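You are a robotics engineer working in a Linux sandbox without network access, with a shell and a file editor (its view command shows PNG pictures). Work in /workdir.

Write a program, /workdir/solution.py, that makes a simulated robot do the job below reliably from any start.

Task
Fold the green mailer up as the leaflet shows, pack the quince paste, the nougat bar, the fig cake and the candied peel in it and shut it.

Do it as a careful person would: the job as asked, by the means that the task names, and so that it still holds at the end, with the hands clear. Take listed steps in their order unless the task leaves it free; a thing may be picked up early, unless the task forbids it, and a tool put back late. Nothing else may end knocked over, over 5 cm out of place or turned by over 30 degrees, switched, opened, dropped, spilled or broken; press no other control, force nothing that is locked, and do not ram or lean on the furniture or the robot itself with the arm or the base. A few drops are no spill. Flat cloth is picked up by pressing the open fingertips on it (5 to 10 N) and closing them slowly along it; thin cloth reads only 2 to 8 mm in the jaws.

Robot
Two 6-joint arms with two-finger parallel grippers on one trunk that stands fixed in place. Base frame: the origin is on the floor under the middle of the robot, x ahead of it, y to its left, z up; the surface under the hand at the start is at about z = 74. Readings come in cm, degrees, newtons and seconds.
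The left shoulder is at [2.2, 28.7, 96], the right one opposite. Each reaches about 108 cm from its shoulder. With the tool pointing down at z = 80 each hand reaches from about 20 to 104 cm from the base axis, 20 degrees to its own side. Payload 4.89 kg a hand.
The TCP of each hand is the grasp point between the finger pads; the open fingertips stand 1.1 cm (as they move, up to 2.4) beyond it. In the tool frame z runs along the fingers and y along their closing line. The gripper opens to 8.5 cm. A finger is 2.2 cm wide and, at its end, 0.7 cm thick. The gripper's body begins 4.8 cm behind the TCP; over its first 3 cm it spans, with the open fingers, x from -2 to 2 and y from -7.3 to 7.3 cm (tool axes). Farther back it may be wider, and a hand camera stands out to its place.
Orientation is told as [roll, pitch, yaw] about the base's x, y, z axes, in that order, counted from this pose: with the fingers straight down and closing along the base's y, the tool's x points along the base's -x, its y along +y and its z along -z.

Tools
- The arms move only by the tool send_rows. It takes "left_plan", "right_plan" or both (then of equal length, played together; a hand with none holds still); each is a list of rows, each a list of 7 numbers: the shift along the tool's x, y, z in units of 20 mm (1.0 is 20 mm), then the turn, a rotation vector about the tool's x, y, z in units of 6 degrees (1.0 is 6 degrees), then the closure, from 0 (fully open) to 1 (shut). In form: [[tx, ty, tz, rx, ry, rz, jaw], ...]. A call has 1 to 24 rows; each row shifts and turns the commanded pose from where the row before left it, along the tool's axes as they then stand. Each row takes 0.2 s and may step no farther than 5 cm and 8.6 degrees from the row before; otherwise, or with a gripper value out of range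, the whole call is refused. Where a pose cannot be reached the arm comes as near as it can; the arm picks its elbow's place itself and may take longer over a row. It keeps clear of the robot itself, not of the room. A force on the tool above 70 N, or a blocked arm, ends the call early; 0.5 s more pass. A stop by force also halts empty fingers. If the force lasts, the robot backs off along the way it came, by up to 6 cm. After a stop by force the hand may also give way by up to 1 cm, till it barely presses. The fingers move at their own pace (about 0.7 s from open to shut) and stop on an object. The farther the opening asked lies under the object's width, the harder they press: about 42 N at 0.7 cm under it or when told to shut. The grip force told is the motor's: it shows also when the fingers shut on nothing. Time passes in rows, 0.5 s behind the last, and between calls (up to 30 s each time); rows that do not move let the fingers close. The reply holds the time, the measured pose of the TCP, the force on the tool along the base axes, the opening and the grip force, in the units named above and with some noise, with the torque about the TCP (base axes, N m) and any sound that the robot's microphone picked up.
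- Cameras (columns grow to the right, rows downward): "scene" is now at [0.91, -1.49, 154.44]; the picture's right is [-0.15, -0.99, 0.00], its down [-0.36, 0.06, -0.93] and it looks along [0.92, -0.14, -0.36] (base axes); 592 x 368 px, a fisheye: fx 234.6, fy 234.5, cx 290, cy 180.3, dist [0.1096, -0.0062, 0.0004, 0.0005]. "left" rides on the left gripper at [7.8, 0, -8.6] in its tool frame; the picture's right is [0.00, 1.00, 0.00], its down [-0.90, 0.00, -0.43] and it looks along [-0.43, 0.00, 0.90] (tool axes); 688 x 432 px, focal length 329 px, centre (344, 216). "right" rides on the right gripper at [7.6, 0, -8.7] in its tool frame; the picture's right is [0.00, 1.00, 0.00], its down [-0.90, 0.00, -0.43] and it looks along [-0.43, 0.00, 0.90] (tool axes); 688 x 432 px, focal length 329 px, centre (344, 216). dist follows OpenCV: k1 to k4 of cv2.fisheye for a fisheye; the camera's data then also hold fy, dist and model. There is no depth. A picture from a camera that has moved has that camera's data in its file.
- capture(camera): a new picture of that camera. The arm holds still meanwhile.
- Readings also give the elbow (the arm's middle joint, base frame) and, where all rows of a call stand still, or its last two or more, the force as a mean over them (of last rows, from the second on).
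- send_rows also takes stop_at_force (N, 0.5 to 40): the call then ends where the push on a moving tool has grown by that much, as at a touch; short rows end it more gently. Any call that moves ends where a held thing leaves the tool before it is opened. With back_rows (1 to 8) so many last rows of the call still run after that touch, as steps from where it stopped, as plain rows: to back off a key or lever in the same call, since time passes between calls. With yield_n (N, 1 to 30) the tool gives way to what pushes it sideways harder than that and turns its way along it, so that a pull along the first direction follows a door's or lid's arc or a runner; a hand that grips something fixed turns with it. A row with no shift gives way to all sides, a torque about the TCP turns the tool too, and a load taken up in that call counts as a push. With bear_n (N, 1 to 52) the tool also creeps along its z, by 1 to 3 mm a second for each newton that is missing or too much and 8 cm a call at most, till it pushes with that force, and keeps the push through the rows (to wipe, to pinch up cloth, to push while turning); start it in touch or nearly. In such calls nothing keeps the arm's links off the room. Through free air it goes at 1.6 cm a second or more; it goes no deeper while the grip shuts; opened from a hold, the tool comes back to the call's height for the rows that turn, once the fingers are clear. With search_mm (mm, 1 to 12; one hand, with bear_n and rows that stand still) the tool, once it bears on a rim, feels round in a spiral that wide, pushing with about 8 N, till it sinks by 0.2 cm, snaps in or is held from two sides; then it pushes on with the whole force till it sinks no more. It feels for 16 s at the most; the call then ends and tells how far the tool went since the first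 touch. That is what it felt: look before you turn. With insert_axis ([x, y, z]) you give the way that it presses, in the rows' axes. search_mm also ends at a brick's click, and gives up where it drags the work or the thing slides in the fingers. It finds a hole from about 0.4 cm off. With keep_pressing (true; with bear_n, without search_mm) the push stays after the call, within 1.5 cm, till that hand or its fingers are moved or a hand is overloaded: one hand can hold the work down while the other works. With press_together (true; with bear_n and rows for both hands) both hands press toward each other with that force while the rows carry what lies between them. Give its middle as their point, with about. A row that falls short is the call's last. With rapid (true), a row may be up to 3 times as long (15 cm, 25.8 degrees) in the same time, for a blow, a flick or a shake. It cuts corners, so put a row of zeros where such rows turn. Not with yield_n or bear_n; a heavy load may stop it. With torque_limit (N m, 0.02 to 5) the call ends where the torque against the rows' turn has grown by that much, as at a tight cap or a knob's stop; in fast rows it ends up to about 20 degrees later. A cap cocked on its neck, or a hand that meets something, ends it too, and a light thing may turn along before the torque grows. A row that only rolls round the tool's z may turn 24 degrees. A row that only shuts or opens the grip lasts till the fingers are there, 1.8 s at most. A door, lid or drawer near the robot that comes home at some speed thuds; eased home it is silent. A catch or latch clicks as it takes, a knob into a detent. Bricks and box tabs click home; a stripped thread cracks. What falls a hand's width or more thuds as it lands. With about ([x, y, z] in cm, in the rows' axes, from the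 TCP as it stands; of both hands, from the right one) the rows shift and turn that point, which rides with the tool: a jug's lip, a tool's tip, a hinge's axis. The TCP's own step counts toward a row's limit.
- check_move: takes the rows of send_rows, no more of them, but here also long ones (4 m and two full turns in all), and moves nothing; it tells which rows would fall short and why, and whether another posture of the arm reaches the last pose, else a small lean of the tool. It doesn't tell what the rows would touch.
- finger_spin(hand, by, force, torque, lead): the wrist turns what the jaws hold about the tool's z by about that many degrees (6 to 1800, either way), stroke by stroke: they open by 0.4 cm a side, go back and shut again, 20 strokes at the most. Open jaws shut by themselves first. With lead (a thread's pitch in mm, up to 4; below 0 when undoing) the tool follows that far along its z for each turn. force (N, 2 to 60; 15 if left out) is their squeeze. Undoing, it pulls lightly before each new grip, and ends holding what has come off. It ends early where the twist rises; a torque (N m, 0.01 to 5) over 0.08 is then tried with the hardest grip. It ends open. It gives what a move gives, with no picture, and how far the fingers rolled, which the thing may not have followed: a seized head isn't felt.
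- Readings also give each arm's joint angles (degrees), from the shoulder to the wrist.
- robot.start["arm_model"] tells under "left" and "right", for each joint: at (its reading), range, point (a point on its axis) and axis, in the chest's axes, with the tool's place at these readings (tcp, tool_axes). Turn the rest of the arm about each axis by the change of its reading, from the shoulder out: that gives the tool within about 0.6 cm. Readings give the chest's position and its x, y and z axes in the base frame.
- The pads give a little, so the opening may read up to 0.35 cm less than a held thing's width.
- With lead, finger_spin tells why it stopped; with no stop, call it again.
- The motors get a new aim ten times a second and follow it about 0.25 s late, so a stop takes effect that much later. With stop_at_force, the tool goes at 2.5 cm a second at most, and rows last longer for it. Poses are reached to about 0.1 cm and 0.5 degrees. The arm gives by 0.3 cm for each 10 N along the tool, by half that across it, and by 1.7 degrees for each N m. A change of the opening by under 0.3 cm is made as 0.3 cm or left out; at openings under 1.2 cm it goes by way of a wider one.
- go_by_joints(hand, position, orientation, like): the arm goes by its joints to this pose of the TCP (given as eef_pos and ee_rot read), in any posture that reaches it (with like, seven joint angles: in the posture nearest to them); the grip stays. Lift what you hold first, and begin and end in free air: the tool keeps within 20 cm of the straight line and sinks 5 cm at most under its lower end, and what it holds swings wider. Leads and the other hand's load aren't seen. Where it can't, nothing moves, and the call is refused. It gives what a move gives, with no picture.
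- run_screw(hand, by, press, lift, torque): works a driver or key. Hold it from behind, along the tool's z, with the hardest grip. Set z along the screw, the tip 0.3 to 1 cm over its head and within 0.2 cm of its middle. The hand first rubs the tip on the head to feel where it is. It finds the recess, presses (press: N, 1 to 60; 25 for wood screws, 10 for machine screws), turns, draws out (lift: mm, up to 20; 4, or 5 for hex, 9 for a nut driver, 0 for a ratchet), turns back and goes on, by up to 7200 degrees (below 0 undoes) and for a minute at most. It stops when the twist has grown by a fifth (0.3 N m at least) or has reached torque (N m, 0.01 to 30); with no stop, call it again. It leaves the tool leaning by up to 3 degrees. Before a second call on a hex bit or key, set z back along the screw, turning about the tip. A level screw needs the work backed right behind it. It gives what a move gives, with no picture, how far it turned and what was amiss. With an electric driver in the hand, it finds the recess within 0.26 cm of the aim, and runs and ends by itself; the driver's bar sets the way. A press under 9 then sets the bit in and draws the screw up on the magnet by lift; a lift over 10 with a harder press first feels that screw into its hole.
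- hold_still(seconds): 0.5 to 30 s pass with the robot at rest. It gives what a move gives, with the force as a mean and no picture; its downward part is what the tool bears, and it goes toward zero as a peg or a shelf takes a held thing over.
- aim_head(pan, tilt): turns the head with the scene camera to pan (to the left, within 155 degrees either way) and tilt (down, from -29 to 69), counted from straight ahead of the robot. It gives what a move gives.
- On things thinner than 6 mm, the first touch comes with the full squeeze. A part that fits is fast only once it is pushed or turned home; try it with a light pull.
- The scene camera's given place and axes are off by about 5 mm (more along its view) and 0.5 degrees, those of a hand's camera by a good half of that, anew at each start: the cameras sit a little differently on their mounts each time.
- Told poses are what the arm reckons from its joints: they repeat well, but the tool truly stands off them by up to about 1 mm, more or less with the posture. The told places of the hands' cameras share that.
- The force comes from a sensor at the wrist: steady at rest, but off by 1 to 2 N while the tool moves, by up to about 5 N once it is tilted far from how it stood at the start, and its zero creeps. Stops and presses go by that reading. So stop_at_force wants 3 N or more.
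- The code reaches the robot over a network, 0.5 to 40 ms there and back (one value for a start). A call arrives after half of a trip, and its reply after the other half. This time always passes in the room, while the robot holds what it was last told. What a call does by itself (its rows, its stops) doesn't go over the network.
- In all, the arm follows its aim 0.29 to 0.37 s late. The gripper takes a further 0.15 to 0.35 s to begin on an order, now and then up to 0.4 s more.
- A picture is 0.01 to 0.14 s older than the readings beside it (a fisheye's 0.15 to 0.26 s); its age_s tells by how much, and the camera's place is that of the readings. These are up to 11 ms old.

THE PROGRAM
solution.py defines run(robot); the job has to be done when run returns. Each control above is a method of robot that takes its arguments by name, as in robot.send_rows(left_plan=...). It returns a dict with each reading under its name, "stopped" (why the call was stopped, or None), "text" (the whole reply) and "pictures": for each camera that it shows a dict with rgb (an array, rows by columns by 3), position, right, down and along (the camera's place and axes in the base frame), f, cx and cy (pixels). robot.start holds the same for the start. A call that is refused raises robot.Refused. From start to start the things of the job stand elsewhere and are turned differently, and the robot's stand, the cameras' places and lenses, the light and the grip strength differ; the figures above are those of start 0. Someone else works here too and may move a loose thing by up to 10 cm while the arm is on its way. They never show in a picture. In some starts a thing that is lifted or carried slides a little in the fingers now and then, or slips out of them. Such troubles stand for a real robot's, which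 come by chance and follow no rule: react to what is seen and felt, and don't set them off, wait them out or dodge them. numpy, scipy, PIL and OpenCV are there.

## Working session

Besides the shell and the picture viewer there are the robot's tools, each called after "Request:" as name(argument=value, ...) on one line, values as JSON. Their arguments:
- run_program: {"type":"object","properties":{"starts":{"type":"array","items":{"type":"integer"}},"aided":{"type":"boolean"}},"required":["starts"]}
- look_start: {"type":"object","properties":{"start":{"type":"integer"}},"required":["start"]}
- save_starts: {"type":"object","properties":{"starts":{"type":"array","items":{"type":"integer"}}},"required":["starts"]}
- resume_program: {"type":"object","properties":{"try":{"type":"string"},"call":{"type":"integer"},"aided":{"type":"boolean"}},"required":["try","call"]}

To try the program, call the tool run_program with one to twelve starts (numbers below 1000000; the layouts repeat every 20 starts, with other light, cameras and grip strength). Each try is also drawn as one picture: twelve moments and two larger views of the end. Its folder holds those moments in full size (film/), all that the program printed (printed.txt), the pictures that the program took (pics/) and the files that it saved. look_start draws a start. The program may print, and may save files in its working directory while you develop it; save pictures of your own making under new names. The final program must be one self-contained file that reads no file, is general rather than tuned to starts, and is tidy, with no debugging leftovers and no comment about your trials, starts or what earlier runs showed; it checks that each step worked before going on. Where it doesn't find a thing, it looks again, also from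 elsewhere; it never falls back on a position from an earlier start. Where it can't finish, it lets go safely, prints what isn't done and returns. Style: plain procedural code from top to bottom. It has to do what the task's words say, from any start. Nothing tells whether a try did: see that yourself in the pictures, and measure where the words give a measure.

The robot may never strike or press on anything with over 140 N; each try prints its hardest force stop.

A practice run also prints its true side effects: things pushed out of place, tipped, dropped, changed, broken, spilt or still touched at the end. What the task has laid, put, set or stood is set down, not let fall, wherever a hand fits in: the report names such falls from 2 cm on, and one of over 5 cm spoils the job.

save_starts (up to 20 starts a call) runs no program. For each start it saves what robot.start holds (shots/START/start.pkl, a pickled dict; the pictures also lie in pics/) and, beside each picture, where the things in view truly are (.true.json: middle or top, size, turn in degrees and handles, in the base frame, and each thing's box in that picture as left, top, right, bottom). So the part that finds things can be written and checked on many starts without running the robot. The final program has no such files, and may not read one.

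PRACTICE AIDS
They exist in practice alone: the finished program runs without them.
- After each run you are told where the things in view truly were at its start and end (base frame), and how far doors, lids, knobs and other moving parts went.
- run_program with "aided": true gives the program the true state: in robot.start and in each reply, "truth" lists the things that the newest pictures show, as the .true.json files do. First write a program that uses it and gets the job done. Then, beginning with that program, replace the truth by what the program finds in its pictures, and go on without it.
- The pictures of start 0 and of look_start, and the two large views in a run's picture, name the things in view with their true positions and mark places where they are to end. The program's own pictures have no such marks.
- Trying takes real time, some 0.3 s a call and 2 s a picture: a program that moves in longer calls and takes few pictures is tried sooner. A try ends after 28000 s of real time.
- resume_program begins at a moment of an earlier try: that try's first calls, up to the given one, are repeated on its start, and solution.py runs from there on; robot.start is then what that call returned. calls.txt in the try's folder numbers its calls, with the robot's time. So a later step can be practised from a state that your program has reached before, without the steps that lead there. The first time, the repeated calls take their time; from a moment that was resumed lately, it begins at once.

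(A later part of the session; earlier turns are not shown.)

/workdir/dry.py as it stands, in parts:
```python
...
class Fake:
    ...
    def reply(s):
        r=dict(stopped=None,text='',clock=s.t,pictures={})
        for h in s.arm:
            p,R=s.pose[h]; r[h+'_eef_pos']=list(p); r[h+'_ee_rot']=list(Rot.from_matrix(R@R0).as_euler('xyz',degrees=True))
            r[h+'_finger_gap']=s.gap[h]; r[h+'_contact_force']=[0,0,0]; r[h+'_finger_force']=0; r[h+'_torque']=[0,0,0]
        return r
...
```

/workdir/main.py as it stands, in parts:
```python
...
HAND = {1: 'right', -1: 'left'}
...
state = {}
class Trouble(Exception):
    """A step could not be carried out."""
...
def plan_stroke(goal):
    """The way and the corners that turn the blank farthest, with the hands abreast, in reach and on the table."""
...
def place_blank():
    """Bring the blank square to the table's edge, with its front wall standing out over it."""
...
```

```bash
cd /workdir && sed -n 420,830p solution.py
```

```text
def fit_mailer(pictures, place, folds, changed):
    """The mailer's place and folds that best match the pictures; the changed creases may stand at any angle."""
    def cost(place, folds):
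        return np.square(misfit(pictures, place, folds, 1)).sum()

    def errors(values, blur):
        return misfit(pictures, values[:3], dict(zip(folds, values[3:])), blur)

    expected, folds = dict(folds), dict(folds)
    for _ in range(2):
        for name in changed:
            folds.update(min(guesses(name), key=lambda guess: cost(place, {**folds, **guess})
                             + 0.05 * abs(guess[name] - expected[name])))
        place = settle(lambda place, blur: misfit(pictures, place, folds, blur), place, (0.2, 0.2, 0.6), [0.01] * 3,
                       blurs=(6, 4, 2))
    stiffness = [100 if name == 'floor' and name not in changed or 'top' in name else 0.1 for name in folds]
    values = settle(errors, [*place, *folds.values()], [0.1, 0.1, 0.3] + [2] * len(folds), [0.01] * 3 + stiffness,
                    blurs=(2, 1.5, 1, 0.7, 0.7))
    return values[:3], dict(zip(folds, values[3:]))


def take_pictures(poses):
    move(poses, hold=2)
    return [capture(side) for side in HAND]


def survey(near=46, far=68, out=28):
    """Pictures of the whole table from both hands."""
    return [picture for x in (near, far)
            for picture in take_pictures({side: base_pose((out, x, 33), CAMERA_FRONT, OPEN, side) for side in HAND})]


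def over_blank(place):
    """Pictures of the flat blank from its left and right."""
    middle = (*to_base((0, 4.5, 0), place)[:2], -90)
    return take_pictures({side: pose((18, -2, 31), turn(V, 10) @ CAMERA_OUTSIDE, OPEN, side, middle) for side in HAND})


def calibrate():
    """Find the blank, and from views with the wrists turned two ways, how each camera sits on its mount."""
    for where in ((46, 68, 28), (52, 76, 16), (42, 62, 40)):
        place = find_blank(survey(*where))
        if place is None:
            continue
        middle = (*to_base((0, 4.5, 0), place)[:2], -90)
        front = take_pictures({side: pose((15, -4, 31), CAMERA_FRONT, OPEN, side, middle) for side in HAND})
        sides = over_blank(place)
        first, second = find_blank(front), find_blank(sides)
        if first is None or second is None or np.hypot(*(first - second)[:2]) > 1.5:
            continue
        nudges = [0.1, 0.1, 0.3] + [0.1, 0.1, 0.2, 0.2, 0.2, 0.3] * 2
        values = settle(lambda v, blur: misfit(front + sides, v[:3], FLAT, blur, {1: v[3:9], -1: v[9:]}),
                        [*second] + [0] * 12, nudges, [0.01] * 3 + [1] * 12)
        state.update(place=values[:3], mount={1: values[3:9], -1: values[9:]})
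        state['edge'] = find_edge(sides)
        if state['edge']:
            return
    raise Trouble('the flat mailer on its table was not found')


def look(expected):
    """Look at the mailer from both sides and bring its place and folds up to date; some creases were just moved."""
    folds = {**state['folds'], **expected}
    slant = {1: -75 if any('wing' in name for name in expected) else -25, -1: 25}
    for _ in range(3):
        pictures = take_pictures({side: [look_pose(side), look_pose(side, slant[side])] for side in HAND})
        move({side: look_pose(side) for side in HAND})
        place, fitted = fit_mailer(pictures, state['place'], folds, expected)
        if agreement(pictures, place, fitted) < 0.85:
            around = [state['place'] + (x, y, yaw) for x in range(-12, 13, 3) for y in range(-12, 13, 3)
                      for yaw in range(-40, 41, 10)]
            place = min(around, key=lambda place: np.square(misfit(pictures, place, folds, 2)).sum())
            place, fitted = fit_mailer(pictures, place, folds, expected)
        moved = np.hypot(*(place - state['place'])[:2])
        state['place'] = place
        if moved < 4 and agreement(pictures, place, fitted) > 0.75:
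            state['folds'] = fitted
            return pictures
    raise Trouble('the mailer is not to be seen as it should be')


# ---------------------------------------------------------------- making room

def locate_sweets(names):
    """Survey the table, from other places too if need be, till these cartons are seen."""
    missing = set(names)
    for where in ((46, 68, 28), (54, 76, 42), (44, 66, 16), (58, 82, 28), (50, 72, 52)):
        found = find_sweets(survey(*where))
        state['sweets'].update(found)
        missing -= set(found)
        if not missing:
            return
    raise Trouble('not found: ' + ', '.join(sorted(missing)))


def on_sweet(name, place, quarter, pitch, gap=None, height=0.0):
    """The jaws on a carton at this place: across its length for an even quarter turn, else across its width."""
    size = SWEETS[name][0]
    squeeze = size[quarter % 2] - 0.5
    return pose((0, 0, size[2] - 0.8 + height), turn(U, pitch) @ CAMERA_FRONT, gap or squeeze,
                place=place + vec(0, 0, 90 * quarter), shut_to=squeeze)


def best_quarter(name, side, quarters):
    """The grip that keeps the fingers off the other cartons and has the hand lean toward its shoulder or outward."""
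    place, size = state['sweets'][name], SWEETS[name][0]

    def cost(quarter):
        grip = place + vec(0, 0, 90 * quarter)
        fingers = to_base([(way * (size[quarter % 2] / 2 + 1.5), 0, 0) for way in (1, -1)], grip)[:, :2]
        room = min(np.linalg.norm(fingers - other[:2], axis=1).min()
                   for other_name, other in state['sweets'].items() if other_name != name)
        return abs(wrap(grip[2] + 90 - side * np.interp(place[0], (70, 90), (50, 5)))) + 60 * max(0, 5.2 - room)

    return min(quarters, key=cost)


def pick(name, side, pitch, quarters):
    """Take a carton after a last look from just above it, and lift it a little. Returns the grip's quarter turn."""
    for _ in range(5):
        place, quarter = state['sweets'][name], best_quarter(name, side, quarters)
        wide = min(OPEN, SWEETS[name][0][quarter % 2] + 1.8)
        over = shifted(on_sweet(name, place, quarter, pitch, OPEN), back=7)
        # By way of the middle of the wrist's range, so that it never turns the wrong way round.
        square = shifted(on_sweet(name, vec(*place[:2], -90), 0, pitch, OPEN), back=7)
        move({side: [shifted(square, 12 * W), shifted(over, 12 * W), over]}, hold=2)
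        seen = find_sweets([capture(side)]).get(name)
        if seen is None:
            move({side: shifted(over, 14 * W)})
            locate_sweets([name])
            continue
        seen[2] = place[2] + wrap(seen[2] - place[2], 180)
        state['sweets'][name] = seen
        if np.hypot(*(seen - place)[:2]) > 1.5 or abs(seen[2] - place[2]) > 10:
            continue
        move({side: shifted(on_sweet(name, seen, quarter, pitch, wide), back=2.5)}, step=2)
        if not move({side: on_sweet(name, seen, quarter, pitch, wide)}, step=1, touch=6):
            move({side: on_sweet(name, seen, quarter, pitch)}, hold=5)
            if holding(side):
                move({side: on_sweet(name, seen, quarter, pitch, height=2.8)}, step=1, carrying=True)
                return quarter
        let_go(side, wide, back=7)
    raise Trouble(f'the {name} could not be picked up')


def free_of_others(name, spot):
    return all(np.hypot(*(spot[:2] - other[:2])) > 10.5 for key, other in state['sweets'].items() if key != name)


def well_placed(name):
    x, y, _ = place = state['sweets'][name]
    return 34 < -state['side'][name] * y < 58 and x < 82 and free_of_others(name, place)


def set_aside(name):
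    """Carry a carton low over the table to a free spot beside the work."""
    side = state['side'][name]
    quarter = pick(name, side, 20, range(4))
    place = state['sweets'][name]
    spots = [vec(x, -side * y, place[2]) for x in np.arange(state['edge'] + 9, 79, 3) for y in range(38, 55, 4)]
    spot = min((spot for spot in spots if free_of_others(name, spot)), key=lambda spot: np.linalg.norm(spot - place))
    move({side: on_sweet(name, spot, quarter, 20, height=2.8)}, step=2.5, hold=1, carrying=True)
    move({side: on_sweet(name, spot, quarter, 20)}, step=0.7, hold=1, touch=5, carrying=True)
    state['sweets'][name] = spot
    let_go(side, SWEETS[name][0][quarter % 2] + 1.4, back=7)
    move({side: shifted(state['aim'][side], 14 * W, gap=OPEN)})


# Inner corners of the blank's outline, each with the way that it opens. Two shut fingertips that stand on the table
# in a pair of opposite corners slide and turn the blank between them.
CORNER_PAIRS = [(((14.6 * side, -5.7), (side, -1)), ((-u * side, v), (-side, 1)))
                for side in (1, -1) for u, v in ((14.6, 5.7), (8.7, 21.6))]


def cage(corners, quarter, place, clear=0.25, height=-0.06):
    axes = turn(W, 90 * quarter) @ CAMERA_FRONT
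    reach = vec(tip_radius(axes, U), tip_radius(axes, V)) + clear
    return {side: pose((*(corner + opening * reach), height), axes, place=place)
            for side, (corner, opening) in zip(HAND, corners)}


def blank_way(goal, swing, pivot):
    """The blank's way: with its middle to the pivot, round by swing, and on to the goal once it faces right."""
    def about(yaw):
        return vec(*(pivot - (turn(W, yaw) @ vec(0, 4.5, 0))[:2]), yaw)

    start = state['place']
    if abs(swing) < 8 and abs(wrap(goal[2] - start[2])) < 8:
        return [start, vec(*goal[:2], start[2] + swing)]
    way = [start] + [about(start[2] + part) for part in np.linspace(0, swing, 9)]
    return way + [vec(*goal[:2], way[-1][2])] * int(abs(wrap(goal[2] - way[-1][2])) < 3)


def plan_stroke(goal):
    """The way and the corners that turn the blank farthest, with the hands abreast, in reach and on the table."""
    left_over, plans = wrap(goal[2] - state['place'][2]), []
    for limit, inward in product((75, 55, 35, 15), (20, 17, 14, 11)):
        way = blank_way(goal, np.clip(left_over, -limit, limit), vec(state['edge'] + inward, 0))
        quarter = round(wrap(-90 - (way[0][2] + way[-1][2]) / 2) / 90)
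        for corners in CORNER_PAIRS + [pair[::-1] for pair in CORNER_PAIRS]:
            tips = np.array([[hand[0][:2] for hand in cage(corners, quarter, place).values()] for place in way])
            span = tips[:, 1] - tips[:, 0]
            skew = np.degrees(np.abs(np.arctan2(span[:, 0], span[:, 1]))).max()
            reach = np.linalg.norm(tips - SHOULDERS, axis=2).max()
            beyond = max(0, state['edge'] + 0.3 - tips[..., 0].min(), reach - 92)
            strain = max(0, skew - 50) + 10 * beyond
            plans.append((10 * strain + 0.2 * skew + abs(wrap(goal[2] - way[-1][2])), corners, quarter, way))
    return min(plans, key=lambda plan: plan[0])


def slide_blank(goal):
    _, corners, quarter, way = plan_stroke(goal)

    def hands(*steps):
        return {side: [cage(corners, quarter, *step)[side] for step in steps] for side in HAND}

    move(hands((way[0], 1.2, 18), (way[0], 1.2, 1.2)), hold=1)
    move(hands((way[0], 1.2, 0.6), (way[0], 1.2)), step=0.2)
    move(hands((way[0],)), step=0.7)
    if move(hands(*((place,) for place in way[1:])), step=0.8, swing=4, hold=1, touch=22):
        raise Trouble('the fingertips caught while sliding the flat mailer')
    move(hands((way[-1], 0.9), (way[-1], 0.9, 18)), step=3)
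    state['place'] = way[-1]


def place_blank():
    """Bring the blank square to the table's edge, with its front wall standing out over it."""
    goal = vec(state['edge'] + 7.5, 0, -90)
    for _ in range(8):
        place = find_blank(over_blank(state['place']))
        place = find_blank(survey()) if place is None else place
        if place is None:
            raise Trouble('the flat mailer is not to be seen')
        state['place'], off = place, place - goal
        if -0.6 < off[0] < 1.1 and abs(off[1]) < 4 and abs(wrap(off[2])) < 5:
            return
        attempt(slide_blank, goal)
    raise Trouble('the flat mailer could not be slid to the edge of the table')


# ---------------------------------------------------------------- folding the box
# Creases spring back to about six tenths of their fold, so each is bent well past square and held a moment.

def pressing(side, point, axes, gap, depth):
    """Poses above, just over and pressed on the flat card; depth is the give of the arm."""
    lowest = 0.75 * tip_radius(axes, W) + abs(axes[2, 1]) * gap / 2
    return [pose((*point, 0.3 + lowest + height), axes, gap, side) for height in (6, 0.8, -depth)]


def under_front(u, radius, angle, clear, beyond):
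    """The right fingers under the blank's front edge, when that is swung up about a crease radius behind it."""
    axes = turn(U, 30) @ CAMERA_FRONT
    edge = vec(u, -11.37 + radius * (1 - cos(angle)), radius * sin(angle))
    return pose(edge + axes @ vec(1.1 + clear, 0, beyond), axes)


def pushing(crease, along, normal, distance, axes, side=1):
    """The shut fingers against the back of a panel that runs along from its crease and is pushed to normal."""
    return pose(crease + distance * along - (0.15 + tip_radius(axes, normal)) * normal, axes, 0, side)


def start_back_crease():
    """Lift the overhanging front of the blank about the back crease, so that the lid stays off the table."""
    hold = pressing(-1, (3, 8.7), turn(U, -20) @ turn(V, 35) @ CAMERA_OUTSIDE, 0, 0.6)
    move({-1: hold[:2], 1: [under_front(3, 17, 0, 1.2, beyond) for beyond in (-8, -2)]}, hold=1)
    move({-1: hold[2], 1: [under_front(3, 17, 0, 1.2, 3.2), under_front(3, 17, 0, 0.55, 3.6)]}, step=1, hold=1)
    move({1: shifted(state['aim'][1], 4 * W)}, step=0.8)
    move({1: [under_front(3, 17, angle, 0, 2) for angle in range(20, 71, 10)]}, step=2, hold=2)
    wait(4)
    move({1: [under_front(3, 17, angle, 0, 2) for angle in range(60, 19, -10)]
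          + [under_front(3, 17, 10, 1.5, 0)]}, step=3)
    move({-1: shifted(hold[1], 6 * W)}, step=2)


def fold_front_wall():
    axes = turn(U, -33) @ CAMERA_FRONT
    hold = pressing(-1, (1, 1.6), axes, OPEN, 1.1)
    above = pose((1, 3.6, 10), turn(U, -25) @ CAMERA_FRONT, OPEN, -1)
    move({-1: pose((12, 4, 19), turn(U, -15) @ CAMERA_OUTSIDE, 0, -1),
          1: pose((12, -17, 15), turn(U, 20) @ CAMERA_FRONT)})
    if state['folds']['back wall'] < 15:
        start_back_crease()
    move({-1: [above, pose((1, 3, 6), turn(U, -30) @ CAMERA_FRONT, OPEN, -1)],
          1: [under_front(2.4, 5.72, 0, 1.5, -3), under_front(2.4, 5.72, 0, 1.2, 3.2)]}, hold=1)
    move({-1: hold[1:]}, step=1, hold=1)
    move({1: under_front(2.4, 5.72, 0, 0.55, 3.6)}, step=0.5)
    move({1: shifted(state['aim'][1], 3.6 * W)}, step=0.6)

    def at(angle):
        if angle <= 60:
            return under_front(2.4, 5.72, angle, 0, 1.8)
        lean = turn(U, np.interp(angle, (60, 120), (30, 35))) @ CAMERA_FRONT
        return pushing(vec(2.4 * (150 - angle) / 90, -5.65, 0.15), vec(0, -cos(angle), sin(angle)),
                       vec(0, sin(angle), cos(angle)), 3.8, lean)

    move({1: [at(angle) for angle in range(30, 136, 15)]}, step=1)
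    move({1: [at(145), at(152)]}, step=0.3, hold=2)
    wait(6)
    move({1: [at(angle) for angle in range(140, 59, -20)] + [pose((8, -14, 11), turn(U, 20) @ CAMERA_FRONT)]})
    move({-1: [above, pose((8, 0, 19), turn(U, -15) @ CAMERA_FRONT, OPEN, -1)]}, step=3)


def fold_back_wall():
    """Swing the lid over from behind, then slide down it to bend the back crease alone."""
    start = min(state['folds']['back wall'], 80)
    slant, steep = turn(V, 45) @ CAMERA_FRONT, turn(V, 10) @ CAMERA_FRONT

    def at(angle, distance=19.6, axes=slant, u=6.5, clear=0.0):
        normal = vec(0, -sin(angle), cos(angle))
        crease = vec(u, 5.65, 0.15) - (clear + 3.4 * max(0, cos(angle))) * normal
        return pushing(crease, vec(0, cos(angle), sin(angle)), normal, distance, axes)

    hold = pressing(-1, (17.8, 0), turn(V, 30) @ CAMERA_OUTSIDE, OPEN, 0.9)
    move({-1: hold[:2], 1: [aside(1), shifted(at(start, u=19, clear=1), 5 * W), at(start, u=15, clear=1)]}, hold=1)
    move({-1: hold[2]}, step=0.6)
    move({1: at(start, clear=1)}, step=1.5)
    move({1: [at(angle) for angle in range(40, 131, 10) if angle > start] + [at(139, 17, steep, 2)]}, step=3, hold=1)
    move({1: [at(145, 12, steep, 1), at(150, 7, steep, 1), at(154, 5, steep, 1)]}, step=1.5)
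    move({1: at(160, 4.8, steep, 1)}, step=0.3, hold=1)
    wait(12)
    move({1: [at(150, 7, steep, 1), at(143, 12, steep, 1), at(136, 17, steep, 2)]
          + [at(angle) for angle in (125, 110, 100, 90, 82)] + [pose((22, 9, 24), slant)]})
    move({-1: shifted(hold[0], back=8)})


FRONT_CORNER = dict(u=5.7, w=3.6, lean=30)


def front_pinch(side, gap=0.0, back=0.0, tip_up=0.0, u=3.5, w=2.8, lean=22):
    """This side's hand on the front wall; tip_up tips the box about its bottom edge on that side."""
    axes, pivot = turn(V, lean) @ CAMERA_OUTSIDE, vec(9.9, 0, 0)
    tip = vec(u, -5.7, w) - back * axes[:, 2]
    tipped = turn(V, tip_up)
    return pose(pivot + tipped @ (tip - pivot), tipped @ axes, gap, side, shut_to=0)


def grip_front(side, **where):
    move({side: [front_pinch(side, 4, 12, **where), front_pinch(side, 4, 4.5, **where)]})
    if move({side: front_pinch(side, 4, **where)}, step=1.5, touch=8):
        raise Trouble('the fingers met something over the front wall')
    set_jaws(side, 0)
    if not 0.15 < finger_gap(side) < 0.6:
        raise Trouble('the front wall is not between the fingers')


def let_go(side, gap=3.4, back=12):
    set_jaws(side, gap)
    move({side: shifted(state['aim'][side], back=back)}, step=3)


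def fold_ears(side):
    """Fold the two ears of this side in over the floor, while the other hand holds the box."""
    axes = turn(V, 54) @ CAMERA_FRONT

    def at(wall, angle, w):
        return pushing(vec(9.5, 5.65 * wall, w), vec(cos(angle), -wall * sin(angle), 0),
                       vec(-sin(angle), -wall * cos(angle), 0), 3.7, axes, side)

    grip_front(-side)
    for wall, name, lead in ((-1, 'front', [(20, -11, 10), (13, -11, 3)]),
                             (1, 'back', [(18.5, 0, 3), (18.5, 11, 2.6), (13.3, 11, 2.6)])):
        if state['folds'][f'{HAND[side]} {name} ear'] > 70:
            continue
        move({side: [aside(side)] + [pose(point, axes, 0, side) for point in lead]})
        move({side: [at(wall, angle, 2.6) for angle in (-35, 0, 20, 40, 60, 80, 100)]
              + [at(wall, 120, 2.2), at(wall, 135, 1.9), at(wall, 152, 1.6)]}, step=2.5, hold=2)
        wait(6)
        move({side: [at(wall, angle, 1.8) for angle in (120, 100, 80, 60)]
              + [pose((19, 3 * wall, 4), axes, 0, side)]}, step=3)
    move({side: aside(side)})
    let_go(-side)


def raise_side_wall(side):
    """Tip the box to get a finger under the side flap and crease its outer wall."""
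    axes = turn(V, 48) @ CAMERA_FRONT

    def at(angle):
        return pushing(vec(9.83, 0, 0.15), vec(cos(angle), 0, sin(angle)), vec(-sin(angle), 0, cos(angle)),
                       10, axes, side)

    move({side: [aside(side), pose((27, 0, 3), axes, 0, side)]})
    move({-side: [front_pinch(-side, tip_up=angle) for angle in (4, 8, 13)]}, step=1, swing=3, hold=1)
    move({side: pose((19.7, 0, 1.1), axes, 0, side)}, step=2)
    move({-side: [front_pinch(-side, tip_up=angle) for angle in (8, 4, 0)]}, step=1, swing=3, hold=1)
    move({side: [at(angle) for angle in (20, 30, 45, 60, 75, 90)]}, step=2, hold=1)
    move({side: [at(angle) for angle in (70, 50, 32)] + [pose((23, 0, 5), axes, 0, side)]}, step=3)


def roll_side_wall(side):
    """Roll the inner wall over the ears with the open jaws, and press its tabs into their slots."""
    def hand(lean):
        return turn(U, np.interp(lean, (34, 45), (9, 5))) @ turn(V, lean) @ CAMERA_FRONT

    def jaws(inner_tip, lean, gap):
        return pose(inner_tip + vec(cos(lean), 0, -sin(lean)) * gap / 2, hand(lean), gap, side)

    def lifting(angle):
        along, normal = vec(cos(angle), 0, sin(angle)), vec(-sin(angle), 0, cos(angle))
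        return jaws(vec(10.22, 0, -0.24) + 9.8 * along - 0.2 * normal, 45, 5.5)

    def rolling(angle, lean, gap=None):
        top = vec(9.83 - 0.67 * sin(angle / 2), 0, 5.96 + 0.67 * cos(angle / 2))
        tip = top + 3.3 * vec(-sin(angle), 0, cos(angle)) + 0.15 * vec(cos(angle), 0, sin(angle))
        tip += vec(0.5, 0, -0.5) * max(0, 1 - angle / 45)
        return jaws(tip, lean, gap or (9.98 - tip[0]) / cos(lean))

    def astride(w, gap, lean=0):
        return jaws(vec(9.98 - gap * cos(lean), 0, w + gap * sin(lean)), lean, gap)

    clicks_before = state['clicks']
```

```bash
cd /workdir && sed -n 830,1221p solution.py
```

```text
    clicks_before = state['clicks']
    move({side: pose((22, 0, 4.5), hand(45), 5.5, side)}, hold=2)
    move({side: [lifting(angle) for angle in (45, 60, 75)] + [rolling(angle, 45, 5.5) for angle in (0, 20)]}, step=2)
    move({side: [rolling(angle, 45, 5.5) for angle in (40, 60, 75, 90)]}, step=1.5, hold=1)
    for angle, lean in ((112, 34), (135, 22)):
        move({side: rolling(angle, lean)}, step=1, swing=5, hold=2)
    move({side: [astride(3.2, 3.2, 10), astride(1.2, 3.4)]}, step=0.7, swing=5, hold=2)
    # Rising while the jaws close lifts the tabs over the floor; sliding down in a light grip draws them into the slots.
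    for w, gap in ((1.5, 2.8), (1.9, 2.3), (2.3, 1.8), (2.7, 1.3)):
        move({side: astride(w, gap)}, step=0.2, hold=2)
    full_grip = state['reply'][HAND[-side] + '_finger_force']
    for w, grip in ((3, 15), (4.3, 20), (4.3, 12)):
        gap = 0.97 - 0.72 * grip / max(grip, full_grip)
        move({side: shifted(astride(w, 1), gap=state['aim'][side][2])}, step=0.5)
        set_jaws(side, gap)
        move({side: shifted(astride(0.3, 1), gap=gap)}, step=0.2, hold=4, touch=36)
        set_jaws(side, 2)
        if state['clicks'] > clicks_before:
            break
    move({side: shifted(astride(8, 1), gap=2)}, step=1)
    for v, w in ((0, 5.1), (-3, 4.9)):
        move({side: [pose((9.4, v, height), hand(0), 0, side) for height in (8.5, 7)]}, step=1.5, hold=3)
        move({side: pose((9.4, v, w), hand(0), 0, side)}, step=0.3, hold=2)
        move({side: pose((9.4, v, 8), hand(0), 0, side)}, step=1.5)
        if state['clicks'] >= clicks_before + 2:
            break
    move({side: [pose((10, -2, 11), hand(0), 0, side), aside(side)]})


def fold_side(side):
    grip_front(-side)
    if state['folds'][f'{HAND[side]} outer wall'] < 30:
        raise_side_wall(side)
    else:
        move({side: [aside(side), pose((25, 0, 5), turn(V, 45) @ CAMERA_FRONT, 0, side)]})
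    roll_side_wall(side)
    let_go(-side)


def slide_box(goal):
    """Slide the box over the table by its front wall."""
    grip_front(-1)
    state['place'] = goal
    move({-1: front_pinch(-1)}, step=1.2, swing=3, hold=1)
    let_go(-1)


def lid_lean():
    """How far the lid leans forward from upright."""
    return state['folds']['back wall'] + state['folds']['lid'] - 90


def lid_pinch(side, wall, lean, gap=0.0, back=0.0):
    """This side's hand on the lid's top corner, for this angle of the back wall and this forward lean of the lid."""
    axes = turn(U, lean) @ turn(V, 40) @ CAMERA_OUTSIDE
    tip = vec(5, 5.65 + 5.8 * cos(wall), 0.15 + 5.8 * sin(wall)) + turn(U, lean) @ W * 9.65
    return pose(tip - back * axes[:, 2], axes, gap, side, shut_to=0)


def grip_lid(side):
    wall, lean = state['folds']['back wall'], lid_lean()
    move({side: [lid_pinch(side, wall, lean, OPEN, back) for back in (9, 0.5)]}, step=3, hold=1)
    move({side: lid_pinch(side, wall, lean)}, hold=5)
    if not 0.15 < finger_gap(side) < 0.6:
        raise Trouble('the lid is not between the fingers')


def lean_lid_back():
    """Bend the lid back at its own crease, so that its wings stand clear of the side flaps and of the hands."""
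    start = state['folds']['back wall'], lid_lean()
    grip_front(-1, **FRONT_CORNER)
    grip_lid(1)
    move({1: [lid_pinch(1, *step) for step in np.linspace(start, (114, -13), 6)]}, step=0.7, swing=4, hold=1)
    wait(5)
    move({1: [lid_pinch(1, wall, -13) for wall in (103, 92)]}, step=0.7)
    let_go(1, gap=6, back=9)
    let_go(-1)


# ---------------------------------------------------------------- packing

# Each carton's row in the box (its v) and how far the hand leans away from the lid there.
ROWS = {'quince paste': (2.6, 25), 'nougat bar': (-1.9, 10), 'fig cake': (-1.9, 10), 'candied peel': (2.6, 25)}


def slot(name):
    return vec(7.05 - SWEETS[name][0][0] / 2, ROWS[name][0], 0.3)


def pack(name):
    """Set a carton in its corner, tilted a little so that the hand clears the side wall."""
    side, pitch, (length, _, height) = state['side'][name], ROWS[name][1], SWEETS[name][0]
    tilt = turn(V, -8)

    def at(bottom, gap=length - 0.5):
        tip = bottom + length / 2 * sin(8) * W + tilt @ W * (height - 0.8)
        return pose(tip, tilt @ turn(U, pitch) @ CAMERA_FRONT, gap, side, shut_to=length - 0.5)

    move({side: pose((30, -2, 22), CAMERA_FRONT, OPEN, side)})
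    pick(name, side, pitch, (0, 2))
    home = slot(name)
    way = [vec(30, -2, 2.6), vec(21, -2, 2.6), vec(18, -2, 7.3), home + 7 * W, home + 2.5 * W]
    move({side: [at(bottom) for bottom in way]}, step=2.5, hold=1, carrying=True)
    if not holding(side):
        raise Trouble(f'the {name} slipped out')
    move({side: at(home + 0.1 * W)}, step=0.7, hold=1, touch=6, carrying=True)
    set_jaws(side, length + 0.4)
    move({side: [at(home + tilt @ W * 7, length + 0.4), at(home + 12 * W, length + 0.4), aside(side, OPEN)]}, step=2.5)


def find_again(name):
    """A carton's place in the mailer's frame. One that fell is looked for from straight above the side wall, too."""
    side = state['side'][name]
    del state['sweets'][name]
    state['sweets'].update(find_sweets(look({}), 2.05))
    if name in state['fallen']:
        move({side: pose((9.7, 2.5, 19), CAMERA_FRONT, OPEN, side)}, hold=2)
        state['sweets'].update(find_sweets([capture(side)], 2.05))
        move({side: look_pose(side)})
    if name not in state['sweets']:
        locate_sweets([name])
    return vec(*(state['sweets'][name] - state['place'])[:2], 0) @ turn(W, state['place'][2])


def seat(name):
    """Topple a carton that fell into the box with a fingertip, and draw it to its corner."""
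    side, axes = state['side'][name], turn(V, -8) @ turn(U, ROWS[name][1]) @ CAMERA_FRONT
    for _ in range(4):
        middle = find_again(name) * (side, 1, 0)
        way = slot(name) * (1, 1, 0) - middle
        inward = (way - 4 * U) / np.linalg.norm(way - 4 * U)
        tip = np.clip(middle - inward, (1, -4, 8.5), (7.8, 3.6, 8.5))
        over = pose(tip, axes, 0, side)
        grip_front(-side, **FRONT_CORNER)
        move({side: [shifted(over, 8 * W), over]}, step=3, hold=1)
        move({side: shifted(over, -7 * W)}, step=1, touch=4)
        tip[2] += state['aim'][side][0][2] - over[0][2] - 0.22
        lying = tip[2] < 4.5
        move({side: pose(tip + (way if lying else 4.5 * inward - 0.4 * W), axes, 0, side)}, step=0.5, touch=20)
        move({side: [shifted(state['aim'][side], 13 * W), aside(side)]}, step=3)
        let_go(-side)
        if lying and np.linalg.norm(way) < 0.8:
            return


# ---------------------------------------------------------------- shutting the lid

def lid_top(lean):
    """The middle of the tuck flap's crease, with the lid leaning forward from upright by this angle."""
    return vec(0, 5.65 - 10.94 * sin(lean), 5.95 + 10.94 * cos(lean))


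def fold_wing(side):
    """Fold this side's wing forward, while the other hand sets the lid upright and holds it so."""
    axes = turn(V, 50) @ CAMERA_FRONT

    def at(angle):
        return pushing(vec(8.7, 5.6, np.interp(angle, (95, 155), (12.6, 11.5))), vec(cos(angle), -sin(angle), 0),
                       vec(-sin(angle), -cos(angle), 0), 4, axes, side)

    grip_lid(-side)
    move({-side: lid_pinch(-side, 90, 0)}, step=1, swing=4)
    move({side: [aside(side), pose((20, 10, 13), axes, 0, side), at(-35)]})
    move({side: [at(angle) for angle in (0, 20, 45, 70, 95, 120, 140, 158)]}, step=1, hold=2)
    wait(6)
    move({side: [at(angle) for angle in (130, 110, 90, 70)] + [pose((18, 1, 13), axes, 0, side), aside(side)]}, step=2)
    let_go(-side, gap=6, back=9)


def fold_tuck():
    """Pinch the tuck flap and turn it forward about its crease, leaning the lid back to give the wrist room."""
    def at(fold, lean, gap=0.0, back=0.0):
        flap = turn(U, fold + lean)
        axes = flap @ turn(V, 10) @ CAMERA_OUTSIDE
        return pose(lid_top(lean) + flap @ vec(3, 0, 1.7) - back * axes[:, 2], axes, gap, shut_to=0)

    start = max(0.0, state['folds']['tuck flap']), lid_lean()
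    grip_front(-1, **FRONT_CORNER)
    move({1: [at(*start, OPEN, 7), at(*start, OPEN, 0.5)]}, step=3, hold=1)
    move({1: at(*start)}, hold=5)
    if not 0.15 < finger_gap(1) < 0.6:
        raise Trouble('the tuck flap is not between the fingers')
    move({1: [at(*p) for p in np.linspace(start, (124, -44), 13)]}, swing=5, hold=1)
    wait(6)
    move({1: [at(*p) for p in np.linspace((114, -44), (71, -14), 7)]}, swing=5)
    let_go(1, gap=4.2, back=7)
    move({1: pose((12, -4, 26), turn(U, 20) @ turn(V, 20) @ CAMERA_OUTSIDE, OPEN)})
    let_go(-1)


def shut_lid():
    """Carry the lid down with the jaws astride its top corner, one finger on the lid and one on the tuck flap."""
    def hand(pitch, far_tip, gap):
        axes = turn(U, pitch) @ CAMERA_OUTSIDE
        return pose(far_tip + axes[:, 1] * gap / 2, axes, gap)

    def behind(lean, v=0.0, w=0.0, gap=OPEN):
        return hand(np.interp(lean, (-20, 12), (0, -28)), lid_top(lean) + vec(1, 0.3 + v, w - 1.3), gap)

    def astride(lean, fold, reach=3.2):
        pitch = max(-20, lean - (180 - fold) / 2)
        spread = pitch - lean + 180 - fold
        gap = reach * (sin(spread) + cos(spread) * sin(lean - pitch) / cos(lean - pitch)) + 0.3
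        near_tip = lid_top(lean) + turn(U, lean + fold) @ vec(1, 0.15, reach)
        return hand(pitch, near_tip + turn(U, pitch) @ V * gap, gap)

    def on_lid(lean, pitch, gap):
        return hand(pitch, vec(1, 5.65, 5.95) + turn(U, lean) @ vec(0, 0.15, 7.75), gap)

    def backstop(v=0.0, w=0.0):
        axes = turn(W, 35) @ turn(V, 55) @ CAMERA_FRONT
        return pose((-1, 5.8 + tip_radius(axes, V) + v, 2.8 + w), axes, 0, -1)

    lean = lid_lean()
    grip_front(-1, **FRONT_CORNER)
    move({1: [behind(lean, 2, 7), behind(lean, 2)]}, step=3, hold=1)
    move({1: [behind(angle) for angle in np.linspace(lean, 12, 4)]}, step=1, hold=1)
    for gap in (7.5, 6.5, 5.6):
        move({1: behind(12, gap=gap)}, hold=3)
    for step in ((13, 72, 4.3), (14, 82, 4.2), (15, 92, 4.0), (16, 102, 3.7), (17, 111, 3.3)):
        move({1: astride(*step)}, step=0.7, swing=4, hold=3)
        if state['reply']['right_finger_force'] > 12:
            raise Trouble('the tuck flap is caught on its edge')
    let_go(-1, back=10)
    beside = pose((24, 10, 17), turn(W, 20) @ turn(V, 40) @ CAMERA_FRONT, 0, -1)
    move({-1: [aside(-1), beside, backstop(3.5, 3), backstop(1.5)]})
    move({-1: backstop()}, step=0.5, hold=1)
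    move({1: [astride(angle, 111) for angle in (26, 35, 44, 53)]}, step=0.7, swing=4)
    if move({1: [astride(angle, 111) for angle in (59, 65, 71)]}, step=0.4, swing=4, hold=1, touch=9):
        raise Trouble('the lid met something on its way down')
    move({1: [on_lid(72, 24, 4.2), on_lid(74, 10, 4.6)]}, step=0.5, swing=4)
    move({1: [on_lid(angle, 5, 5.5) for angle in (80, 86, 93)]}, step=0.3, swing=4, touch=14)
    wait(4)
    move({1: shifted(state['aim'][1], 8 * W), -1: [backstop(3.5, 3), beside]}, step=3)


def press_lid():
    """Press home a lid whose tuck flap is in but not down."""
    move({1: [aside(1), pose((1, -3, 14), CAMERA_FRONT), pose((1, -3, 10), CAMERA_FRONT)]})
    move({1: pose((1, -3, 5.3), CAMERA_FRONT)}, step=0.3, touch=14)
    wait(4)
    move({1: pose((1, -3, 14), CAMERA_FRONT)}, step=3)


def open_lid():
    """Swing a half-shut lid open with a finger under its tuck flap, while the other hand holds the box down."""
    axes, start = turn(V, 55) @ CAMERA_FRONT, lid_lean()

    def at(lean, u=5.0, clear=0.0):
        flap = turn(U, lean + state['folds']['tuck flap'])
        crease = lid_top(lean) + u * U - (clear + 3.4 * max(0, flap[2, 1])) * flap[:, 1]
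        return pushing(crease, flap[:, 2], flap[:, 1], 3.3, axes)

    hold = [pose(tip, turn(V, 40) @ CAMERA_FRONT, 0, -1) for tip in ((14, -4, 12), (9.4, -4, 7.4), (9.1, -4, 5.6))]
    move({-1: [aside(-1)] + hold[:2], 1: [aside(1), at(start, 16, 0.5), at(start, 12, 0.5)]}, hold=1)
    move({-1: hold[2]}, step=0.2, touch=12)
    move({1: at(start, clear=0.5)}, step=0.6)
    move({1: [at(lean) for lean in np.linspace(start, -45, 9)]}, step=1.5, hold=2)
    wait(4)
    move({1: [at(lean) for lean in (-30, -15, 0, 15)] + [at(15, 16, 1), aside(1)]}, step=2)
    move({-1: [hold[0], aside(-1)]}, step=3)


# ---------------------------------------------------------------- the job

def back_off():
    """Set down a carton that is still held, let go, and draw both hands back and up."""
    for side in filter(holding, state['carrying']):
        position = state['aim'][side][0]
        move({side: shifted(state['aim'][side], W * (TABLE + 2 - position[2]))}, step=0.7, touch=5)
    move({side: shifted(state['aim'][side], gap=min(OPEN, finger_gap(side) + 1.5)) for side in HAND}, hold=4)
    clear = TABLE + 26
    with suppress(Trouble):
        move({side: shifted(aim, back=7 * (aim[0][2] < clear)) for side, aim in state['aim'].items()}, step=1.5)
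    rise = vec(-0.25, 0, 1)
    move({side: shifted(aim, rise * max(0, clear - aim[0][2])) for side, aim in state['aim'].items()}, step=3)


def attempt(action, *arguments):
    try:
        action(*arguments)
        return True
    except (Trouble, state['robot'].Refused) as trouble:
        print('Backing off:', trouble)
        back_off()
        return False


def fold(creases, action, *arguments, along=()):
    """Carry out a fold, and again while a crease stands amiss.

    creases tells the least, the usual and the greatest angle of each; along tells where other creases usually end up.
    """
    for _ in range(3):
        attempt(action, *arguments)
        look(dict(along, **{name: usual for name, (_, usual, _) in creases.items()}))
        amiss = [name for name, (least, _, most) in creases.items() if not least < state['folds'][name] < most]
        if not amiss:
            return
    raise Trouble('not folded as it should be: ' + ', '.join(amiss))


def make_room():
    calibrate()
    locate_sweets(SWEETS)
    for first, second in (('quince paste', 'candied peel'), ('nougat bar', 'fig cake')):
        side = 1 if state['sweets'][first][1] < state['sweets'][second][1] else -1
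        state['side'].update({first: side, second: -side})
    for _ in range(4):
        for name in sorted(SWEETS, key=lambda name: abs(state['sweets'][name][1])):
            if not well_placed(name):
                attempt(set_aside, name)
        locate_sweets(SWEETS)
        if all(map(well_placed, SWEETS)):
            return
    raise Trouble('the cartons could not be moved out of the way')


def place_box(y=0.0):
    """Slide the box square to the robot and to this y, well on the table and near enough to reach behind it."""
    attempt(slide_box, vec(max(55, np.clip(64, state['edge'] + 7.5, state['edge'] + 10)), y, -90))
    look({})


def fold_box():
    place_blank()
    fold({'front wall': (76, 86, 120)}, fold_front_wall, along={'floor': 0, 'back wall': 33})
    fold({'back wall': (84, 92, 120)}, fold_back_wall, along={'floor': 0, 'left back ear': -25, 'right back ear': -25})
    place_box()
    fold({'lid': (-40, -7, 0)}, lean_lid_back)
    for side, hand in HAND.items():
        fold({hand + ' front ear': (70, 88, 120), hand + ' back ear': (70, 88, 120)}, fold_ears, side)
    for side, hand in reversed(HAND.items()):
        clicks = state['clicks']
        for _ in range(2):
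            if state['clicks'] == clicks:
                fold({hand + ' outer wall': (82, 90, 100)}, fold_side, side)


def pack_box():
    for name in ROWS:
        for _ in range(4):
            set_down = attempt(pack, name)
            if not set_down:
                state['fallen'].add(name)
            u, v, _ = find_again(name)
            if abs(u) < 9.5 and abs(v) < 6.5:
                break
            if abs(u) < 19 and v < 16:
                place_box(state['place'][1] + 22 * np.sign(u) - u)
        else:
            raise Trouble(f'the {name} is not in the mailer')
        if not set_down:
            attempt(seat, name)
            look({})
        if abs(state['place'][1]) > 3:
            place_box()


def shut_box():
    for side, hand in HAND.items():
        fold({hand + ' wing': (74, 90, 130)}, fold_wing, side, along={'lid': 0})
    for _ in range(3):
        if lid_lean() > 15:
            fold({'lid': (-45, 0, 15)}, open_lid, along={'tuck flap': 40})
            place_box()
        fold({'tuck flap': (54, 72, 120)}, fold_tuck, along={'lid': -14})
        attempt(shut_lid)
        look({'lid': 90, 'tuck flap': 90})
        if 68 < state['folds']['lid'] <= 85:
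            fold({'lid': (85, 90, 180)}, press_lid)
        if state['folds']['lid'] > 85:
            return
    raise Trouble('the lid does not stay shut')


def run(robot):
    state.update(robot=robot, reply=robot.start, clicks=0, folds=dict(FLAT), sweets={}, side={},
                 carrying=[], fallen=set(), mount={side: np.zeros(6) for side in HAND})
    state['aim'] = {side: (*measured(side), OPEN) for side in HAND}
    steps = {'make room': make_room, 'fold the mailer': fold_box, 'pack it': pack_box, 'shut it': shut_box}
    try:
        for name in list(steps):
            steps[name]()
            del steps[name]
        print('The mailer is folded, packed and shut.')
    except (Trouble, robot.Refused) as trouble:
        print(f'Not done: {", ".join(steps)} ({trouble}).')
        try:
            back_off()
        except (Trouble, robot.Refused) as trouble:
            print('The hands could not be drawn clear:', trouble)
```

```bash
cd /workdir && awk '{printf "%s:%s%s ", $1, $2, ($4=="send_rows"?"":"("substr($4,1,3)")")} END {print ""}' runs/092_start604/calls.txt | fold -w 200
```

```text
1:2.3 2:2.3(cap) 3:2.3(cap) 4:4.6 5:4.6(cap) 6:4.7(cap) 7:7.5 8:7.5(cap) 9:7.5(cap) 10:11.0 11:11.0(cap) 12:11.1(cap) 13:16.0 14:16.1(cap) 15:16.1(cap) 16:18.4 17:18.4(cap) 18:18.4(cap) 19:22.4 20:22.
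4(cap) 21:23.7 22:25.4 23:27.6 24:28.9 25:31.7 26:33.8 27:35.8 28:37.1 29:38.5 30:41.8 31:41.8(cap) 32:43.1 33:44.7 34:47.0 35:48.2 36:50.2 37:52.2 38:54.5 39:55.7 40:57.1 41:62.2 42:62.2(cap) 43:63.6
 44:65.3 45:67.5 46:68.8 47:70.4 48:72.5 49:74.5 50:75.8 51:77.2 52:80.5 53:80.5(cap) 54:80.5(cap) 55:82.8 56:82.8(cap) 57:82.9(cap) 58:86.5 59:86.5(cap) 60:86.5(cap) 61:91.0 62:93.0 63:94.2 64:96.7 6
5:98.3 66:100.2 67:103.6 68:103.6(cap) 69:103.7(cap) 70:108.2 71:110.2 72:111.3 73:117.2 74:119.5 75:122.9 76:123.0(cap) 77:123.0(cap) 78:126.4 79:128.6 80:130.9 81:132.5 82:136.0 83:140.5(hol) 84:142
.6 85:144.0 86:147.9 87:150.1 88:151.2 89:153.0 90:156.8 91:158.9 92:165.4(hol) 93:168.5 94:171.9 95:176.1 96:176.1(cap) 97:176.2(cap) 98:177.7 99:183.9 100:185.1 101:187.0 102:192.4 103:193.5 104:196
.1 105:197.6 106:210.1(hol) 107:215.6 108:217.9 109:222.2 110:222.2(cap) 111:222.2(cap) 112:223.9 113:227.1 114:229.5 115:232.0 116:234.4 117:236.7 118:238.1 119:240.8 120:240.8(cap) 121:240.8(cap) 12
2:242.3 123:244.8 124:247.3 125:249.5 126:251.8 127:253.6 128:256.7 129:262.2(hol) 130:263.7 131:266.1 132:267.4 133:269.4 134:270.9 135:273.5 136:273.5(cap) 137:273.6(cap) 138:275.1 139:277.7 140:280
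.1 141:282.4 142:287.2 143:290.4 144:296.9(hol) 145:299.0 146:302.6 147:305.9 148:312.4(hol) 149:314.5 150:316.1 151:318.4 152:319.8 153:324.1 154:324.1(cap) 155:324.1(cap) 156:325.6 157:328.3 158:330
.7 159:333.2 160:337.8 161:341.1 162:347.6(hol) 163:349.7 164:353.3 165:356.6 166:363.1(hol) 167:365.1 168:366.8 169:369.0 170:370.5 171:374.7 172:374.8(cap) 173:374.8(cap) 174:376.3 175:379.0 176:381
.4 177:383.7 178:387.7 179:389.8 180:391.2 181:393.3 182:396.1 183:398.4 184:399.6 185:402.1 186:403.7 187:405.4 188:407.1 189:408.0 190:410.4 191:412.1 192:414.6 193:416.3 194:417.9 195:418.8 196:420
.8 197:425.1 198:428.0 199:430.3 200:431.9 201:434.4 202:435.4 203:437.2 204:439.3 205:440.7 206:445.0 207:445.0(cap) 208:445.1(cap) 209:446.5 210:449.8 211:452.2 212:454.6 213:458.7 214:460.7 215:462
.2 216:464.2 217:467.1 218:469.3 219:470.6 220:473.0 221:474.7 222:476.3 223:478.0 224:480.4 225:482.1 226:483.7 227:485.7 228:486.6 229:488.2 230:489.1 231:491.1 232:495.4 233:497.8 234:500.1 235:501
.7 236:504.2 237:505.4 238:507.2 239:509.5 240:510.9 241:515.2 242:515.2(cap) 243:515.2(cap) 244:516.9 245:520.9 246:525.9 247:526.0(cap) 248:527.3 249:528.9 250:531.3 251:532.6 252:538.0 253:539.3 25
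4:541.1 255:542.9 256:546.8 257:551.0 258:551.0(cap) 259:551.1(cap) 260:552.6 261:556.5 262:560.1 263:560.1(cap) 264:561.4 265:563.1 266:565.3 267:566.6 268:571.8 269:573.6 270:575.7 271:579.5 272:583
.8 273:583.8(cap) 274:583.9(cap) 275:585.4 276:589.2 277:594.6 278:595.5 279:595.5(cap) 280:596.8 281:598.5 282:600.7 283:602.0 284:607.4 285:609.3 286:611.1 287:612.9 288:616.6 289:620.8 290:620.9(ca
p) 291:620.9(cap) 292:622.4 293:626.2 294:631.6 295:632.5 296:632.5(cap) 297:633.8 298:635.4 299:637.9 300:639.1 301:644.6 302:646.8 303:648.6 304:650.7 305:654.5 306:658.8 307:658.8(cap) 308:658.9(ca
p) 309:660.3 310:663.3 311:665.2 312:666.4 313:670.9 314:675.8 315:682.3(hol) 316:685.5 317:688.0 318:689.2 319:694.7 320:694.7(cap) 321:694.7(cap) 322:697.4 323:700.5 324:703.0 325:704.2 326:708.7 32
7:713.5 328:720.0(hol) 329:723.3 330:725.5 331:726.8 332:732.2 333:732.2(cap) 334:732.3(cap) 335:735.0 336:737.7 337:740.1 338:742.4 339:744.8 340:747.3 341:752.7 342:753.8 343:760.3(hol) 344:762.6 34
5:764.8 346:766.0 347:767.7 348:769.9 349:771.4 350:774.0 351:774.1(cap) 352:774.1(cap) 353:775.6 354:778.2 355:780.7 356:782.9 357:785.6 358:788.0 359:789.5 360:790.9 361:792.4 362:794.0 363:795.6 36
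4:797.3 365:798.7 366:800.2 367:802.4 368:803.9 369:809.5 370:810.9 371:814.0 372:816.6 373:818.9 374:821.5 375:826.1(hol) 376:829.3 377:833.2 378:833.2(cap) 379:833.2(cap) 380:834.7 
```

```bash
cd /workdir && cp main.py dev_a.py && cat >> dev_a.py <<'EOF'


_take = take_reply
LOG = [False]


def take_reply(reply):
    _take(reply)
    if LOG[0]:
        print('  t', reply['clock'], *[(h[0], np.round(reply[h + '_eef_pos'], 2).tolist(), np.round(reply[h + '_contact_force'], 1).tolist(), np.round(reply[h + '_torque'], 2).tolist(), reply[h + '_finger_gap']) for h in HAND.values()], reply['stopped'])


_slide = slide_blank


def slide_blank(goal):
    _, corners, quarter, way = plan_stroke(goal)
    print('slide', np.round(state['place'], 1), 'edge', round(state['edge'], 1), corners, quarter)
    LOG[0] = True
    try:
        _slide(goal)
    finally:
        LOG[0] = False


def fold_box():
    place_blank()
    raise Trouble('dev stop')
EOF
cp dev_a.py solution.py
```

```text
(no output)
```

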